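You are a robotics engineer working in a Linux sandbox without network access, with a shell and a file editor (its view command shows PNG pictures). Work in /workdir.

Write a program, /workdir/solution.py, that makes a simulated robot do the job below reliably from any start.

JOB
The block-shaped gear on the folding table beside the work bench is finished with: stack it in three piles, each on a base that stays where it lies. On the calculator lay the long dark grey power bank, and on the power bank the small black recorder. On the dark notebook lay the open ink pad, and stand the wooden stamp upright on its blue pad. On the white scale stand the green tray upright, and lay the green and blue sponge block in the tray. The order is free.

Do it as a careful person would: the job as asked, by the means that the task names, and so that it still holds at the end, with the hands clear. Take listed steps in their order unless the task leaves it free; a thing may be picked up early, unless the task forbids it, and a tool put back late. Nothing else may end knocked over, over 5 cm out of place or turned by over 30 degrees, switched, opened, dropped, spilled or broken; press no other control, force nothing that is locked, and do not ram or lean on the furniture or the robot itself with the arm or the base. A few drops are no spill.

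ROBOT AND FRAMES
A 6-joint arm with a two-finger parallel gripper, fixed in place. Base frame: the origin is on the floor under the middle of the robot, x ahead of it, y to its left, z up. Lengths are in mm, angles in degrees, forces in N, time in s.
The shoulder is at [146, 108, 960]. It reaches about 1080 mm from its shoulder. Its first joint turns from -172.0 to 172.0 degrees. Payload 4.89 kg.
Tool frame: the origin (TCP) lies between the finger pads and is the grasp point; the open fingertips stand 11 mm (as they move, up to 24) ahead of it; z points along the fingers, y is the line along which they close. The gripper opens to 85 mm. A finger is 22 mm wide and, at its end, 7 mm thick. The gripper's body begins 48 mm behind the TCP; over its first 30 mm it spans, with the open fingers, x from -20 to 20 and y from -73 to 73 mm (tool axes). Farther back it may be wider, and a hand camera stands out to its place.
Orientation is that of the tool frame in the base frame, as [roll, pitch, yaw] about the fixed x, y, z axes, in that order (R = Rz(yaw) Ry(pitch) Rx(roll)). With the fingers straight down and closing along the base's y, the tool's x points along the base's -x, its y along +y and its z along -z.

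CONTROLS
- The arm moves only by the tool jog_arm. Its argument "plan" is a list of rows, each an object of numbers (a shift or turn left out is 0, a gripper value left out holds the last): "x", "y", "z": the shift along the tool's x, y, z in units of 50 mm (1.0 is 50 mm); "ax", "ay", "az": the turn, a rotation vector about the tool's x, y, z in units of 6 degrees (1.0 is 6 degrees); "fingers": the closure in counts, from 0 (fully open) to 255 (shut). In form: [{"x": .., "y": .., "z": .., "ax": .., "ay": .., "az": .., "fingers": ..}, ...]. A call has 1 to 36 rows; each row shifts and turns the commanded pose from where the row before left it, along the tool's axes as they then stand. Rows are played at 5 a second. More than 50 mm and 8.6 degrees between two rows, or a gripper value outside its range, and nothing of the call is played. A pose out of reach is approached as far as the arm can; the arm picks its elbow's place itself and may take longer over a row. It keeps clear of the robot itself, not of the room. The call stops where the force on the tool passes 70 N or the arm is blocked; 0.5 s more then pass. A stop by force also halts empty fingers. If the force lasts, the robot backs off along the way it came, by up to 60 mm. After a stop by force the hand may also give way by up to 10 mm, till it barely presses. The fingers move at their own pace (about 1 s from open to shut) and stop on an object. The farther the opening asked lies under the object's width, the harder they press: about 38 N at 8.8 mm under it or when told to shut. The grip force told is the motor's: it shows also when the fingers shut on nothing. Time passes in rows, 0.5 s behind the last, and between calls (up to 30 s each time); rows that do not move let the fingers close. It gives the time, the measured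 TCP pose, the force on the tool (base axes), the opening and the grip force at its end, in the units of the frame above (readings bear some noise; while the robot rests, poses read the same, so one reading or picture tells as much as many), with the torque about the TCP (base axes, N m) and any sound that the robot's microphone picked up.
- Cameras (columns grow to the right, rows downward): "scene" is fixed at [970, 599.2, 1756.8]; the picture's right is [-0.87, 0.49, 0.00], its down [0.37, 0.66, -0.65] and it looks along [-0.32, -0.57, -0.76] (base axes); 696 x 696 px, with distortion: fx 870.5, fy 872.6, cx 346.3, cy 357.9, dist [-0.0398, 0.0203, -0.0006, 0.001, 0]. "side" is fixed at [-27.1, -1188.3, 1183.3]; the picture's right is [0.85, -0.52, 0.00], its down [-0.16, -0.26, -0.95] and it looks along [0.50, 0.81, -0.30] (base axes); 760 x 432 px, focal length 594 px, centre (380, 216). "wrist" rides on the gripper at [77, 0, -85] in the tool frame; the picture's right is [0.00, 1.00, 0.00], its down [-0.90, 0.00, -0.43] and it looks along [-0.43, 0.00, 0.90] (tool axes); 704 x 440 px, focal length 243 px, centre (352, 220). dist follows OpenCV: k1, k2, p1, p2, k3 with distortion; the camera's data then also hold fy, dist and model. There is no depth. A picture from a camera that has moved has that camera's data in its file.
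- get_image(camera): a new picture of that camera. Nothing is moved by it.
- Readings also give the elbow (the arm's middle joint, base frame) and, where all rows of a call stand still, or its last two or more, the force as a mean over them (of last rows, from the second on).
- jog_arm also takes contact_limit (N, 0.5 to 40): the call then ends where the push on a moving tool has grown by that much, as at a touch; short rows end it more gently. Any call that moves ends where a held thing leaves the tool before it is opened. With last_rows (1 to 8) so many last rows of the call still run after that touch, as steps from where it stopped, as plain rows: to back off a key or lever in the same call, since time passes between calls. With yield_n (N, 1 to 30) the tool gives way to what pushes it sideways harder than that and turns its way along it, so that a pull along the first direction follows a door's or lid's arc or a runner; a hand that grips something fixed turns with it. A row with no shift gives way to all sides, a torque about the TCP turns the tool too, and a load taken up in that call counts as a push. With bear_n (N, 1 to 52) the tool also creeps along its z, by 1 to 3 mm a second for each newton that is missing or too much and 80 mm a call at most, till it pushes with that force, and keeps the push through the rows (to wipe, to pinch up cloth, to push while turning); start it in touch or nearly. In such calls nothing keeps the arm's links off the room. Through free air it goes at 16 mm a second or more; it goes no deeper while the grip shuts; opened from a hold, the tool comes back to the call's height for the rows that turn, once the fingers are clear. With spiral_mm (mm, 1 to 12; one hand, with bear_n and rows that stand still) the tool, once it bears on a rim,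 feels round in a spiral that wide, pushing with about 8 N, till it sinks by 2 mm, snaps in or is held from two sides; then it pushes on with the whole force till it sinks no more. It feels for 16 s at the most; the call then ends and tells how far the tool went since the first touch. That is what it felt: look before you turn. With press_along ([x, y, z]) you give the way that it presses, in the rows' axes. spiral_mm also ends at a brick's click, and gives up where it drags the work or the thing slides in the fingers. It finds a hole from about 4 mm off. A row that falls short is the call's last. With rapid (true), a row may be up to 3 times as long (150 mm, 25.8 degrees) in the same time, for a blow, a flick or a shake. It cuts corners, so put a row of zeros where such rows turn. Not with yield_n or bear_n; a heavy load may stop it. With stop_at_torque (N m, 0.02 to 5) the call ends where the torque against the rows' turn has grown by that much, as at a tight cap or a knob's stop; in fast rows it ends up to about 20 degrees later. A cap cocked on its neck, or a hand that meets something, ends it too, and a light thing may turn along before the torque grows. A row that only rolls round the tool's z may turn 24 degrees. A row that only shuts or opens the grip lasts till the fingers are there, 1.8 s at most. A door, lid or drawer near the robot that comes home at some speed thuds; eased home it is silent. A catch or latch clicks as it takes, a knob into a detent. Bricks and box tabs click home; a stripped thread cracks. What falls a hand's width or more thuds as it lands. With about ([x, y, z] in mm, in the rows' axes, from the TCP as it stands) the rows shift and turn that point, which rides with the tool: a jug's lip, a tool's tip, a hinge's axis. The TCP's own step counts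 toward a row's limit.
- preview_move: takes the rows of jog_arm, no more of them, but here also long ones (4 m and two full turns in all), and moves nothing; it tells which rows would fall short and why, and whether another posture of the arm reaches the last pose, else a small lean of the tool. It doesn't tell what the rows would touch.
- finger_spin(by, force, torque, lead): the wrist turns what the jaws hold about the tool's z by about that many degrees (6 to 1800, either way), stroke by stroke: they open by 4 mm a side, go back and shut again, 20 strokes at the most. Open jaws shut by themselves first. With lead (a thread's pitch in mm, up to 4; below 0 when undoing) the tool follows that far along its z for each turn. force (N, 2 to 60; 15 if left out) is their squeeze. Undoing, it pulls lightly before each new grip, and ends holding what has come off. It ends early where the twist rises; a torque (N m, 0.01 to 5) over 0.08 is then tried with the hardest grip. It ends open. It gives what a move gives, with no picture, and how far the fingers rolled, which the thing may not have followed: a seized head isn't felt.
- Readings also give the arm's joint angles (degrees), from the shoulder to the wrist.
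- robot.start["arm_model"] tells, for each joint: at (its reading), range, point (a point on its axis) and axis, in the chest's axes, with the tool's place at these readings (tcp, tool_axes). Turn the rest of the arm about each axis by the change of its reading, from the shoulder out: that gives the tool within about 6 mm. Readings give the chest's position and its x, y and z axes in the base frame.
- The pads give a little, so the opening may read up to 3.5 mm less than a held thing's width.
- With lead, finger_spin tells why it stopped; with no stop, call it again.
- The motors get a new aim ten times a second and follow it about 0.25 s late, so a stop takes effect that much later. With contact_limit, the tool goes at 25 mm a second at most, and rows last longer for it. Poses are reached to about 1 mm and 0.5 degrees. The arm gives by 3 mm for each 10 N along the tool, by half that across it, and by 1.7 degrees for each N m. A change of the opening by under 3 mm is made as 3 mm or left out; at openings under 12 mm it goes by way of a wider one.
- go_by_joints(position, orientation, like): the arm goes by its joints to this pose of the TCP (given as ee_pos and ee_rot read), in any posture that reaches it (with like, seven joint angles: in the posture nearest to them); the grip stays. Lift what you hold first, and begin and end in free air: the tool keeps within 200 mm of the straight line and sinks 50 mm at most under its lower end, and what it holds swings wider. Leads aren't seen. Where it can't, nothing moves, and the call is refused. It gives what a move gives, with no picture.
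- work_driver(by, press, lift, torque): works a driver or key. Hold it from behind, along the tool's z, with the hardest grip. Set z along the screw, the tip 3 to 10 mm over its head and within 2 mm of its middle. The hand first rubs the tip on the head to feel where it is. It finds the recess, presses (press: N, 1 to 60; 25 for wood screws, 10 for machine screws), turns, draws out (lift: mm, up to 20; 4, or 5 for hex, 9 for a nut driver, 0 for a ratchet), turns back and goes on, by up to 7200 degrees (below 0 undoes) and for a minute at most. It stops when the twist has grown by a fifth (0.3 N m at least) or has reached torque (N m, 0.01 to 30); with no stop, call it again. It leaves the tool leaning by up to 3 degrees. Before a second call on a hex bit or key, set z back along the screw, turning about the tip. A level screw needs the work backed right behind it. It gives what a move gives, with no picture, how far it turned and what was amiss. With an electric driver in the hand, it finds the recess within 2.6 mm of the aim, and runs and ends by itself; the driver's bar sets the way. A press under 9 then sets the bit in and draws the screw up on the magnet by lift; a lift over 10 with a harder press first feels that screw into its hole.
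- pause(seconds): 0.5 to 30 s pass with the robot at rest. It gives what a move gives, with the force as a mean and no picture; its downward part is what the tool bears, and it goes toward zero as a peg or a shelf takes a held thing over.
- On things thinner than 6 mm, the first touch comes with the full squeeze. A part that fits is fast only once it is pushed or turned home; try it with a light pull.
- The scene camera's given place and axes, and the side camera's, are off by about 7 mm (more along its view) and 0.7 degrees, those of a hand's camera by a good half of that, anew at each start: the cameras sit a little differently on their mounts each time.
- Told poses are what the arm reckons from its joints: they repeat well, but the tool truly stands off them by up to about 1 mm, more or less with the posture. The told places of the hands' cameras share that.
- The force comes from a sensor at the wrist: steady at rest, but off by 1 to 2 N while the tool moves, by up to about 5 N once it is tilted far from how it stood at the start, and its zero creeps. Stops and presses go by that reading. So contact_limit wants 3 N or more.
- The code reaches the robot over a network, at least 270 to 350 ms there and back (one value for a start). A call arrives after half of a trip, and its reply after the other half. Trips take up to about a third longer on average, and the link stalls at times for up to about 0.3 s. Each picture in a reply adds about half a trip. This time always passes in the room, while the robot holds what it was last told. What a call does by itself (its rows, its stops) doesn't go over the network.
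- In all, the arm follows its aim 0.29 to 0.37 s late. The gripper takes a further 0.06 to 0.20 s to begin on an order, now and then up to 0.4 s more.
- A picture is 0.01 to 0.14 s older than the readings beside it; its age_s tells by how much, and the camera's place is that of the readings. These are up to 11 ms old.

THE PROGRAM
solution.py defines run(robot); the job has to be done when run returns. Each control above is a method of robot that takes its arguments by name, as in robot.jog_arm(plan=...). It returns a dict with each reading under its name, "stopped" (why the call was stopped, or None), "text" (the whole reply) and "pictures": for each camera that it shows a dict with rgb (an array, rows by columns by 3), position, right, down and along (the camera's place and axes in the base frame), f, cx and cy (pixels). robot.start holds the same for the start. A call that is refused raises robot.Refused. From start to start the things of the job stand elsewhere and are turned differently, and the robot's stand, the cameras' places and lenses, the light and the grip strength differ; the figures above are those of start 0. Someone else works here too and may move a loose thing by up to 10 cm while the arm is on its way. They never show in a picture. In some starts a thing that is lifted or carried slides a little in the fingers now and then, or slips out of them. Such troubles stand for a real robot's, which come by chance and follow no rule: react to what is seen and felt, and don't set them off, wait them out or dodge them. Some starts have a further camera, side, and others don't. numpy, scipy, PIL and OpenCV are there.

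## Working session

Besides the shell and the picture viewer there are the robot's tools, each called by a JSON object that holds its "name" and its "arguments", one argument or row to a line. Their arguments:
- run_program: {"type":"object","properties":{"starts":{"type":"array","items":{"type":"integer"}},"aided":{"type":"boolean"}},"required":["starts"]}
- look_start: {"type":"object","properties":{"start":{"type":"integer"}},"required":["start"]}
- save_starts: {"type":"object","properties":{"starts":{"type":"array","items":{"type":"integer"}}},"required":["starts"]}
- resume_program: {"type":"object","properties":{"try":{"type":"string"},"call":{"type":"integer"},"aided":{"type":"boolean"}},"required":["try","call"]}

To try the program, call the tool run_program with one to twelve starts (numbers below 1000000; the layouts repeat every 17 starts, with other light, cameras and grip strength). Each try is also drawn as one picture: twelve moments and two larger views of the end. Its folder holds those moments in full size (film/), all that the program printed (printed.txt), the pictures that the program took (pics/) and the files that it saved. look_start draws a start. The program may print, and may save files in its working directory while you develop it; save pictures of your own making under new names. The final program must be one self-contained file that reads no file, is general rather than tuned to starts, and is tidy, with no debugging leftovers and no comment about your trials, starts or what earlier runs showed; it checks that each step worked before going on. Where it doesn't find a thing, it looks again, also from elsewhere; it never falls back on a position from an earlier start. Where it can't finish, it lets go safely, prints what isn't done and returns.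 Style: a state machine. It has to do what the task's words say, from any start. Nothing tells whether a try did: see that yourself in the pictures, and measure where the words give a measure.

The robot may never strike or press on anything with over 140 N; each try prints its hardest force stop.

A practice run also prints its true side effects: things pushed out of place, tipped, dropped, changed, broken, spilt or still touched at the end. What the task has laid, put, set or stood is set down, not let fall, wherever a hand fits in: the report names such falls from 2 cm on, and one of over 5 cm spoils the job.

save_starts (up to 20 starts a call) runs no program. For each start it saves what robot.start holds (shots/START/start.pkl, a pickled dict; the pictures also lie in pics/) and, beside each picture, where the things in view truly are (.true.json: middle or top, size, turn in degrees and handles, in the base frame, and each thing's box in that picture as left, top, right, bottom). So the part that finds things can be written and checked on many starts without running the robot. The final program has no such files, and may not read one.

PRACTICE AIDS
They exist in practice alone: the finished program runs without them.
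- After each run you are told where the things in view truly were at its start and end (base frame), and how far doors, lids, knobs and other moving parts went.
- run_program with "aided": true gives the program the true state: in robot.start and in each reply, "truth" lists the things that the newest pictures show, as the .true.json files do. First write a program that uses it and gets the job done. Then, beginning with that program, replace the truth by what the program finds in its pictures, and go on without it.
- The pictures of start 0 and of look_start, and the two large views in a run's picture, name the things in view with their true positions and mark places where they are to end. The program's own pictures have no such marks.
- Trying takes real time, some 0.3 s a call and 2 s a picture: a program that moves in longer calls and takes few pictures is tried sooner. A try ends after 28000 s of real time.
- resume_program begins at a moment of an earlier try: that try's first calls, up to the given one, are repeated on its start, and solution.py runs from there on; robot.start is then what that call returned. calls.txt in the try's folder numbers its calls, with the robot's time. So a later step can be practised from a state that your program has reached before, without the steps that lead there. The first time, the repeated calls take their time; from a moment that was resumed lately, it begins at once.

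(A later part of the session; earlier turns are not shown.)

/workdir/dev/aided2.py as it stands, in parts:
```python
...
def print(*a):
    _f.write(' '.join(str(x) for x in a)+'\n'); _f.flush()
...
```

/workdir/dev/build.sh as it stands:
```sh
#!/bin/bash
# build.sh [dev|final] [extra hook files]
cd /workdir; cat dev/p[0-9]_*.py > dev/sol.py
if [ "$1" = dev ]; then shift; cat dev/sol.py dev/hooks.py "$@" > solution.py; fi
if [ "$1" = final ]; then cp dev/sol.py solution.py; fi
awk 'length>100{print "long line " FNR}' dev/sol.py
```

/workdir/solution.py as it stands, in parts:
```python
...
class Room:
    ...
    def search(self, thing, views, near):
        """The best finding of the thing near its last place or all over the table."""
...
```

```bash
cd /workdir; bash dev/build.sh final; cp solution.py dev/final_033.py; python - <<'E'
import ast,re,collections
s=open('/workdir/solution.py').read(); t=ast.parse(s)
names=collections.Counter(re.findall(r'[A-Za-z_][A-Za-z_0-9]*',s))
defs=set()
for n in ast.walk(t):
    if isinstance(n,(ast.FunctionDef,ast.ClassDef)): defs.add(n.name)
    if isinstance(n,ast.Name) and isinstance(n.ctx,ast.Store): defs.add(n.id)
    if isinstance(n,ast.alias): defs.add(n.asname or n.name)
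    if isinstance(n,ast.Attribute) and isinstance(n.ctx,ast.Store): defs.add(n.attr)
print([d for d in defs if names[d]<2])
print(len(s.splitlines()), [l for l in s.splitlines() if re.search(r'open\(|truth|pickle|trial|start [0-9]',l)])
E
cat dev/p1*.py; sed -n 110,203p dev/p2*.py
```

```text
['choose', 'survey', 'withdraw', 'approach', 'carry', 'inspect', 'run', 'locate']
1557 []
"""Stacks six things on three bases: the calculator, the notebook and the scale.

The hand camera is calibrated on the fingers, and the things are found by fitting their
shapes to its pictures. Grips and routes are planned on a height map of what was found.
Lengths are in mm, angles in degrees, forces in N. A pose is a 4 x 4 matrix, and a thing's
origin is the middle of its underside.
"""
from collections import Counter, namedtuple
from enum import Enum, auto
from functools import lru_cache
from itertools import product

import cv2
import numpy as np
from scipy.interpolate import interp1d
from scipy.ndimage import maximum_filter1d
from scipy.optimize import linprog
from scipy.sparse import coo_matrix
from scipy.sparse.csgraph import dijkstra
from scipy.spatial import ConvexHull, KDTree
from scipy.spatial.transform import Rotation, Slerp


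# ---------------------------------------------------------------- geometry

UP = np.array([0.0, 0.0, 1.0])


def rigid(at=(0, 0, 0), turn=(0, 0, 0)):
    """The pose with this position and this rotation vector."""
    pose = np.eye(4)
    pose[:3, :3] = Rotation.from_rotvec(turn, degrees=True).as_matrix()
    pose[:3, 3] = at
    return pose


def inverse(pose):
    return np.linalg.inv(pose)


def apply(pose, points):
    """The points moved by a pose, or by each pose of an array of them."""
    turned = np.asarray(points, float) @ np.swapaxes(pose[..., :3, :3], -1, -2)
    return turned + (pose[:3, 3] if pose.ndim == 2 else pose[..., None, :3, 3])


def shifted(pose, by):
    return rigid(by) @ pose


def turned(pose, turn, about):
    return rigid(about, turn) @ shifted(pose, -about)


def place_of(pose):
    return pose[..., :3, 3]


def turn_of(pose):
    return Rotation.from_matrix(pose[:3, :3]).as_rotvec(degrees=True)


def tilt_of(pose):
    return np.degrees(np.arccos(np.clip(pose[2, 2], -1, 1)))


def toppled(pose):
    return tilt_of(pose) > 60


def wrap(angle):
    return (angle + 180) % 360 - 180


def length(vectors):
    return np.linalg.norm(vectors, axis=-1)


def unit(vectors):
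    return vectors / (length(vectors)[..., None] + 1e-9)


def ramp(value, zero, one):
    return np.clip((value - zero) / (one - zero), 0, 1)


def grid(low, high, cell):
    """Points of a level grid that covers a box, as an array of rows by columns by 2."""
    x, y = (np.arange(np.floor(a / cell), np.ceil(b / cell) + 1) * cell for a, b in zip(low, high))
    return np.stack(np.meshgrid(x, y), -1)


def outline(half_x, half_y, radius, z, at=(0, 0), slope=0.0):
    """Points round a rectangle with rounded corners, at height z."""
    steps = 7 if radius > 8 else 4
    angle = np.radians(np.arange(4)[:, None] * 90 + np.linspace(0, 90, steps))
    corner = np.array([[1, 1], [-1, 1], [-1, -1], [1, -1]]) * [half_x - radius, half_y - radius]
    arcs = corner[:, None] + radius * np.stack([np.cos(angle), np.sin(angle)], -1)
    flat = arcs.reshape(-1, 2) + at
    return np.c_[flat, z + slope * flat[:, 1]]


def disc(radius, z, at=(0, 0)):
    angle = np.linspace(0, 2 * np.pi, 16 + int(radius / 3), endpoint=False)
    return np.c_[at[0] + radius * np.cos(angle), at[1] + radius * np.sin(angle), 0 * angle + z]


def block(x, y, z):
    return np.array(list(product(x, y, z)), float)


def inside(polygon, points):
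    """Which points lie within this convex, counter-clockwise polygon."""
    sides = np.roll(polygon, -1, 0) - polygon
    away = points[..., None, :] - polygon
    return (sides[:, 0] * away[..., 1] - sides[:, 1] * away[..., 0] >= 0).all(-1)


    """A height map of the table and of the things on it."""

    EXTENT = 1400

    def __init__(self, heights):
        self.heights = heights

    @classmethod
    def of(cls, things, table_top):
        terrain = cls(np.full((int(2 * cls.EXTENT / CELL),) * 2, table_top, np.float32))
        for thing in things:
            flat, _, high = relief(thing.parts, thing.pose)
            np.maximum.at(terrain.heights, terrain.cells(flat), high)
        return terrain

    def cells(self, points):
        index = np.rint((points[..., :2] + self.EXTENT) / CELL).astype(int)
        index = np.clip(index, 0, len(self.heights) - 1)
        return index[..., 0], index[..., 1]

    def under(self, points):
        return self.heights[self.cells(points)]

    def gap(self, points):
        """How far the lowest-lying of these points is above the terrain."""
        return (points[..., 2] - self.under(points)).min(-1)

    def widened(self, margin):
        size = 2 * int(margin / CELL) + 1
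        brush = cv2.getStructuringElement(cv2.MORPH_ELLIPSE, (size, size))
        return Terrain(cv2.dilate(self.heights, brush))

    def settle(self, parts, pose):
        """The pose in which the shape comes to rest when it is let down from this one."""
        flat, low, high = relief(parts, pose)
        middle = np.average(np.c_[flat, low], 0, weights=high - low)
        away = flat - middle[:2]
        lack = self.under(middle[:2] + 0.9 * away) - low
        some = slice(None, None, 1 + len(flat) // 700)
        plane = linprog([1, 0, 0], -np.c_[np.ones(len(flat)), away][some], -lack[some],
                        bounds=[(None, None), (-1, 1), (-1, 1)]).x
        turn = np.degrees(np.arctan([plane[2], -plane[1], 0]))
        return shifted(turned(pose, turn, middle), plane[0] * UP)


# ---------------------------------------------------------------- the hand

FULL_OPENING = 85.1


def tip_reach(opening):
    """How far the fingertips stand ahead of the TCP at this opening."""
    return np.sqrt(57.15 ** 2 - (opening / 2 - 5.3) ** 2) - 32.4


def pad_shapes(opening):
    """The two finger pads in the tool frame."""
    plate = outline(11, 18.75, 3.5, 0, (0, tip_reach(opening) - 18.75))[:, [0, 2, 1]]
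    return [solid(DARK, *(plate + (0, side * (opening / 2 + y), 0) for y in (0, 7)))
            for side in (-1, 1)]


def linkage_shapes(opening):
    """The palm and the links behind the pads."""
    inner, tip = opening / 2, tip_reach(opening)
    parts = [solid(DARK, block((-15, 15), (-15, 15), [-50]), block((-15, 15), (-30, 30), [-75]))]
    for side in (-1, 1):
        def slab(half_x, y, z):
            return block((-half_x, half_x), side * np.array(y), z)
        parts += [solid(DARK, slab(8, [inner + 7], [tip - 8]),
                        slab(8, [inner + 7, inner + 13], [tip - 16, tip - 45])),
                  solid(DARK, slab(20, [inner + 7, inner + 17], [tip - 42, tip - 50]),
                        slab(20, [5, 20], [-80])),
                  solid(DARK, slab(14, [inner + 10, inner + 34], [tip - 46]),
                        slab(14, [25, 70], [-90]))]
    return parts


HOUSINGS = [solid(DARK, block((40, 100), (-25, 25), (-110, -70))),
            solid(DARK, block((-57, -35), (-25, 25), (-118, -80))),
            solid(DARK, block((-40, 40), (-40, 40), (-190, -95)))]

HAND_HULL = corners_of(HOUSINGS + linkage_shapes(FULL_OPENING))


@lru_cache
def hand_points(opening, spacing):
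    """Points all over the hand in the tool frame, densest at the fingers' ends."""
    pads, links = pad_shapes(opening), linkage_shapes(opening)
    fingers = cloud(pads + links, spacing / 4)
    return np.vstack([fingers[fingers[:, 2] > tip_reach(opening) - 20],
                      cloud(pads + links + HOUSINGS, spacing)])
```

```bash
cd /workdir; cat dev/p3*.py
```

```text
# ---------------------------------------------------------------- pictures

Rim = namedtuple("Rim", "points pixels normals colours alike")


def classify(rgb):
    """How well each pixel fits each colour, from 0 to 1, in the order of the colours."""
    smooth = cv2.GaussianBlur(rgb.astype(np.float32) / 255, (0, 0), 0.8)
    hsv = cv2.cvtColor(smooth, cv2.COLOR_RGB2HSV)
    hue, sat, val = cv2.split(hsv)
    hue = np.where(hue > 320, hue - 360, hue)

    def band(a, b, c, d):
        return np.minimum(ramp(hue, a, b), ramp(hue, d, c))

    yellow = band(30, 36, 58, 68) * ramp(sat, 0.28, 0.42) * ramp(val, 0.2, 0.35)
    green = band(70, 95, 175, 195) * ramp(sat, 0.12, 0.25) * ramp(val, 0.08, 0.16)
    blue = band(195, 208, 235, 250) * ramp(sat, 0.3, 0.45) * ramp(val, 0.2, 0.35)
    slate = band(180, 200, 245, 270) * ramp(sat, 0.08, 0.22) * ramp(val, 0.12, 0.25)
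    red = band(-30, -15, 8, 18) * ramp(sat, 0.2, 0.35) * ramp(val, 0.35, 0.5)
    white = ramp(sat, 0.38, 0.26) * ramp(val, 0.5, 0.75) * (1 - green)
    shaded = band(30, 36, 58, 68) * ramp(sat, 0.5, 0.7) * ramp(val, 0.1, 0.18)
    dark = (ramp(sat * val, 0.28, 0.16) * ramp(val, 0.9, 0.6)
            * (1 - green) * (1 - blue) * (1 - shaded))
    table = yellow * ramp(sat, 0.4, 0.5) > 0.5
    table_hue, table_sat, table_val = np.median(hsv[table], 0) if table.any() else (44, 0.6, 0.8)
    wood = (ramp(table_hue - hue - 7 * sat / table_sat, -1, 3) * ramp(hue, -10, 10)
            * ramp(sat, 0.05, 0.14) * ramp(val, 0.2, 0.35))
    bright = val / table_val
    colours = (yellow * (1 - wood), dark, white, green * ramp(bright, 0.1, 0.6),
               green * ramp(bright, 0.9, 0.65), blue, slate, red, wood)
    return np.array(colours, np.float32)


def sample(image, pixels):
    """The image's values at these pixels, an array of rows by columns by 2."""
    return cv2.remap(image, pixels.astype(np.float32), None, cv2.INTER_LINEAR)


def label_at(labels, pixels):
    index = np.rint(np.clip(pixels, 0, np.array(labels.shape[::-1]) - 1)).astype(int)
    return labels[index[..., 1], index[..., 0]]


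def explained(backdrop, pixels, normals):
    """Which of these pixels lie on an edge that the backdrop has by itself."""
    before, at, after = (label_at(backdrop, pixels + by * normals) for by in (-2.5, 0, 2.5))
    return (before != at) | (at != after)


class View:
    """A picture with its camera's pose and the colours of its pixels."""

    def __init__(self, picture, mount=np.eye(4), tool=None, opening=FULL_OPENING):
        told = rigid(picture["position"])
        axes = np.stack([picture[name] for name in ("right", "down", "along")], 1)
        told[:3, :3] = Rotation.from_matrix(axes).as_matrix()
        self.camera = told @ mount
        self.to_camera, self.eye = inverse(self.camera), place_of(self.camera)
        self.focus = np.array([picture["f"], picture.get("fy", picture["f"])])
        self.middle = np.array([picture["cx"], picture["cy"]]) - 0.5
        rgb = np.asarray(picture["rgb"])
        self.colours = classify(rgb)
        lab = cv2.cvtColor(rgb.astype(np.float32) / 255, cv2.COLOR_RGB2Lab)
        self.lab = cv2.GaussianBlur(lab, (0, 0), 0.7)
        self.blank = np.full(rgb.shape[:2], HIDDEN, np.uint8)
        self.blank[2:-2, 2:-2] = DARK
        if tool is not None:
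            self.paint(self.blank, pad_shapes(opening) + linkage_shapes(opening), tool, HIDDEN)

    def project(self, points):
        local = apply(self.to_camera, points)
        return local[..., :2] / np.maximum(local[..., 2:], 1) * self.focus + self.middle

    def pixels_for(self, millimetres, pose):
        """How many pixels that length spans at this pose, but no fewer than edges need."""
        return max(2.5, millimetres * self.focus[0] / length(place_of(pose) - self.eye))

    def in_front(self, points):
        """Corners of what remains of a convex body once all behind the lens is cut off."""
        depth = apply(self.to_camera, points)[:, 2:] - 10
        ahead = depth[:, 0] > 0
        share = depth[ahead, None] / (depth[ahead, None] - depth[~ahead])
        cuts = points[ahead, None] * (1 - share) + points[~ahead] * share
        return np.vstack([points[ahead], cuts.reshape(-1, 3)])

    def paint(self, labels, parts, pose, colour=None):
        """Draws the parts into a picture of labels; what is hidden gets a small margin."""
        for part in parts:
            points = self.in_front(apply(pose, part.points))
            if len(points):
                polygon = cv2.convexHull(np.rint(self.project(points)).astype(np.int32))
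                cv2.fillConvexPoly(labels, polygon, part.colour if colour is None else colour)
                if colour == HIDDEN:
                    cv2.polylines(labels, [polygon], True, HIDDEN, 5)

    def contour(self, corners):
        """A convex body's outline: its polygon, and points and normals all along it."""
        pixels = self.project(corners)
        hull = cv2.convexHull(pixels.astype(np.float32), returnPoints=False)[:, 0]
        following = np.roll(hull, -1)
        sides = pixels[following] - pixels[hull]
        spans = length(sides) + 1e-6
        ends = np.cumsum(spans)
        along = np.linspace(0, ends[-1], int(np.clip(ends[-1] / 4, 8, 160)), False)
        side = np.searchsorted(ends, along, "right")
        share = ((ends[side] - along) / spans[side])[:, None]
        points = corners[hull[side]] * share + corners[following[side]] * (1 - share)
        return pixels[hull], points, unit(sides[side][:, ::-1] * [1, -1])

    def rim(self, parts, pose, backdrop):
        """The points of the shape's outline that should show, and their share of all."""
        facing = unit(self.eye - place_of(pose)) @ pose[:3, 2] > 0.3
        parts = [part for part in parts if part.kind != HOLLOW]
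        contours = [self.contour(apply(pose, part.points)) for part in parts]
        body_colours = [part.colour for part in parts if part.kind == SOLID]
        pieces = []
        for part, (own, points, normals) in zip(parts, contours):
            pixels, free = self.project(points), np.full(len(points), part.kind == SOLID or facing)
            for other, (polygon, _, _) in zip(parts, contours):
                if polygon is not own and part.kind == other.kind == SOLID:
                    free &= ~inside(polygon, pixels + 1.5 * normals)
            colours = np.zeros((len(points), len(self.colours)), bool)
            colours[:, [*body_colours, *part.trim] if part.kind == SOLID else part.colour] = True
            alike = np.isin(label_at(backdrop, pixels + 2 * normals), body_colours)
            alike &= part.kind == SOLID
            pieces.append([column[free] for column in (points, pixels, normals, colours, alike)])
        whole = Rim(*map(np.concatenate, zip(*pieces)))
        shown = label_at(backdrop, whole.pixels) != HIDDEN
        return Rim(*(column[shown] for column in whole)), shown.sum() / max(len(shown), 1)

    def edges(self, rim, span, backdrop):
        """The best edge within span pixels across each point of the rim: (offset, strength)."""
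        steps = np.arange(-round(span) - 3, round(span) + 3.5, 0.5)
        lines = rim.pixels[:, None] + steps[:, None] * rim.normals[:, None]
        lab = sample(self.lab, lines)
        fits = np.zeros(lines.shape[:2], np.float32)
        for colour in np.flatnonzero(rim.colours.any(0)):
            fits = np.maximum(fits, sample(self.colours[colour], lines) * rim.colours[:, [colour]])
        contrast = length(lab[:, 7:-3] - lab[:, 3:-7])
        peak = np.zeros(contrast.shape, bool)
        middle = contrast[:, 1:-1]
        peak[:, 1:-1] = (middle >= contrast[:, :-2]) & (middle > contrast[:, 2:])
        inner, outer = fits[:, :-10], abs(fits[:, 10:] - rim.alike[:, None])
        strength = peak * contrast / (contrast + 6) * (0.3 + 0.7 * inner) * (1 - 0.6 * outer)
        strength *= 1 - 0.7 * explained(backdrop, lines[:, 5:-5], rim.normals[:, None])
        offsets = steps[5:-5]
        best = np.argmax(strength * np.exp(-0.5 * (offsets / span) ** 2), 1)
        best, rows = np.clip(best, 1, len(offsets) - 2), np.arange(len(best))
        before, at, after = (contrast[rows, best + k] for k in (-1, 0, 1))
        between = np.clip((after - before) / (2 * (2 * at - before - after) + 1e-6), -1, 1)
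        return offsets[best] + between / 2, strength[rows, best]


# ---------------------------------------------------------------- fitting shapes

# A sight is a view with its backdrop: the colours expected behind the thing that is sought.
Sight = namedtuple("Sight", "view backdrop")

# How far a fit may shift along and turn about each axis of the base frame.
FLAT = np.array([20, 20, 1e-3, 1e-3, 1e-3, 15])
LOOSE = np.array([20, 20, 10, 10, 10, 15])
UNTURNED = np.array([5, 5, 5, 1e-3, 1e-3, 1e-3])

WIDE, NARROW = (18, 12, 8, 5), (8, 5, 3, 2, 1)


def fit(parts, pose, sights, freedom, spans):
    """Moves the pose till the shape's outline lies on edges, sought in narrowing spans."""
    moved = np.zeros(6)
    for span in spans:
        slopes, offsets, strengths = [np.zeros((0, 6))], [[]], [[]]
        for view, backdrop in sights:
            rim, _ = view.rim(parts, pose, backdrop)
            if len(rim.points):
                shifts = view.project(rim.points[:, None] + np.eye(3)) - rim.pixels[:, None]
                across = (shifts * rim.normals[:, None]).sum(2)
                turning = np.radians(np.cross(rim.points - place_of(pose), across))
                offset, strength = view.edges(rim, view.pixels_for(span, pose), backdrop)
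                slopes.append(np.c_[across, turning])
                offsets.append(offset)
                strengths.append(strength)
        slopes, offsets, strengths = map(np.concatenate, (slopes, offsets, strengths))
        step, scale = np.zeros(6), sights[0].view.pixels_for(span, pose)
        for _ in range(4):
            weighted = slopes.T * strengths / (1 + ((offsets - slopes @ step) / scale) ** 2)
            step = np.linalg.solve(weighted @ slopes + np.diag(freedom ** -2.0),
                                   weighted @ offsets - moved * freedom ** -2.0)
            scale = max(scale / 2, 0.7)
        pose = shifted(turned(pose, step[3:], place_of(pose)), step[:3])
        moved += step
    return pose


def support(parts, pose, sights):
    """How well edges bear the pose out, from 0 to 1, and the best share of it in sight."""
    found, sought, best_share = 0.0, 3.0, 0.0
    for view, backdrop in sights:
        rim, share = view.rim(parts, pose, backdrop)
        if len(rim.points):
            span = view.pixels_for(1.5, pose)
            offsets, strength = view.edges(rim, 1.5 * span, backdrop)
            faint = rim.alike | explained(backdrop, rim.pixels, rim.normals)
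            weights = np.where(faint, 0.25, 1)
            found += weights @ (strength * np.exp(-0.5 * (offsets / span) ** 2))
            sought += weights.sum()
            best_share = max(best_share, share)
    return found / sought, best_share


def measure_mount(pictures, tool):
    """The hand camera's shift on its mount, from where it sees the open finger pads."""
    brightest = np.max([picture["rgb"] for picture in pictures], 0)
    view = View({**pictures[0], "rgb": brightest})
    view.colours[DARK] = ramp(view.lab[..., 0], 60, 35)
    seen_at = tool
    for spans in ((10, 7, 5, 3), (2, 1, 1)):
        backdrop = np.full_like(view.blank, YELLOW)
        view.paint(backdrop, linkage_shapes(FULL_OPENING), seen_at, HIDDEN)
        seen_at = fit(pad_shapes(FULL_OPENING), seen_at, [Sight(view, backdrop)], UNTURNED, spans)
    return view.to_camera @ tool @ inverse(seen_at) @ view.camera


def overhead(sights, flat, z, colour):
    """A colour's map on a level grid: positive where it is seen and not accounted for."""
    points = np.dstack([flat, np.full(flat.shape[:2], z)])
    total, weights = 0.0, 1e-4
    for view, backdrop in sights:
        pixels = view.project(points)
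        behind = label_at(backdrop, pixels)
        weight = (behind != HIDDEN) * unit(view.eye - points)[..., 2] ** 6
        value = sample(view.colours[colour], pixels) - 0.4
        total += weight * np.where(behind == colour, np.minimum(value, 0), value)
        weights += weight
    return (total / weights).astype(np.float32)


def stencils(parts, pose, cell):
    """Weights for each colour of the shape as seen from above, with a negative ring round it."""
    half = int(length(apply(pose, corners_of(parts))[:, :2]).max() / cell) + 5
    labels = np.full((2 * half + 1,) * 2, HIDDEN, np.uint8)
    drawn = [part for part in parts if part.kind == SOLID or part.kind == MARK and pose[2, 2] > 0.9]
    for part in sorted(drawn, key=lambda part: (part.kind, apply(pose, part.points)[:, 2].max())):
        polygon = np.rint(apply(pose, part.points)[:, :2] / cell * 0.95 + half).astype(np.int32)
        cv2.fillConvexPoly(labels, cv2.convexHull(polygon), part.colour)
    body = (labels != HIDDEN).astype(np.uint8)
    ring = cv2.dilate(body, np.ones((7, 7))) - cv2.dilate(body, np.ones((3, 3)))
    areas = Counter(labels[labels != HIDDEN].tolist())
    weights = {colour: (labels == colour) / np.sqrt(area * body.sum())
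               for colour, area in areas.items()}
    weights[max(areas, key=areas.get)] -= 0.7 * ring / ring.sum()
    return weights


def likely_poses(parts, rest, sights, flat, level, allowed):
    """Poses at which the colours match the shape best, lying that way up at that level."""
    cell = flat[0, 1, 0] - flat[0, 0, 0]
    corners = apply(rest, corners_of(parts))
    rest = shifted(rest, -(corners.min(0) + corners.max(0)) / 2)
    height = np.ptp(corners[:, 2])
    maps = {part.colour: overhead(sights, flat, level + min(height, 30), part.colour)
            for part in parts}
    lyings = [rigid(turn=yaw * UP) @ rest for yaw in range(0, 360, 12)]
    match = np.array([sum(cv2.filter2D(maps[colour], -1, weights, borderType=cv2.BORDER_CONSTANT)
                          for colour, weights in stencils(parts, lying, cell).items())
                      for lying in lyings])
    match[:, ~allowed] = -1
    poses = []
    for _ in range(4):
        turn, row, column = np.unravel_index(match.argmax(), match.shape)
        poses.append(shifted(lyings[turn], (*flat[row, column], level + height / 2)))
        for near in np.arange(turn - 2, turn + 3) % len(lyings):
            match[near, length(flat - flat[row, column]) < 25] = -1
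    return poses
```

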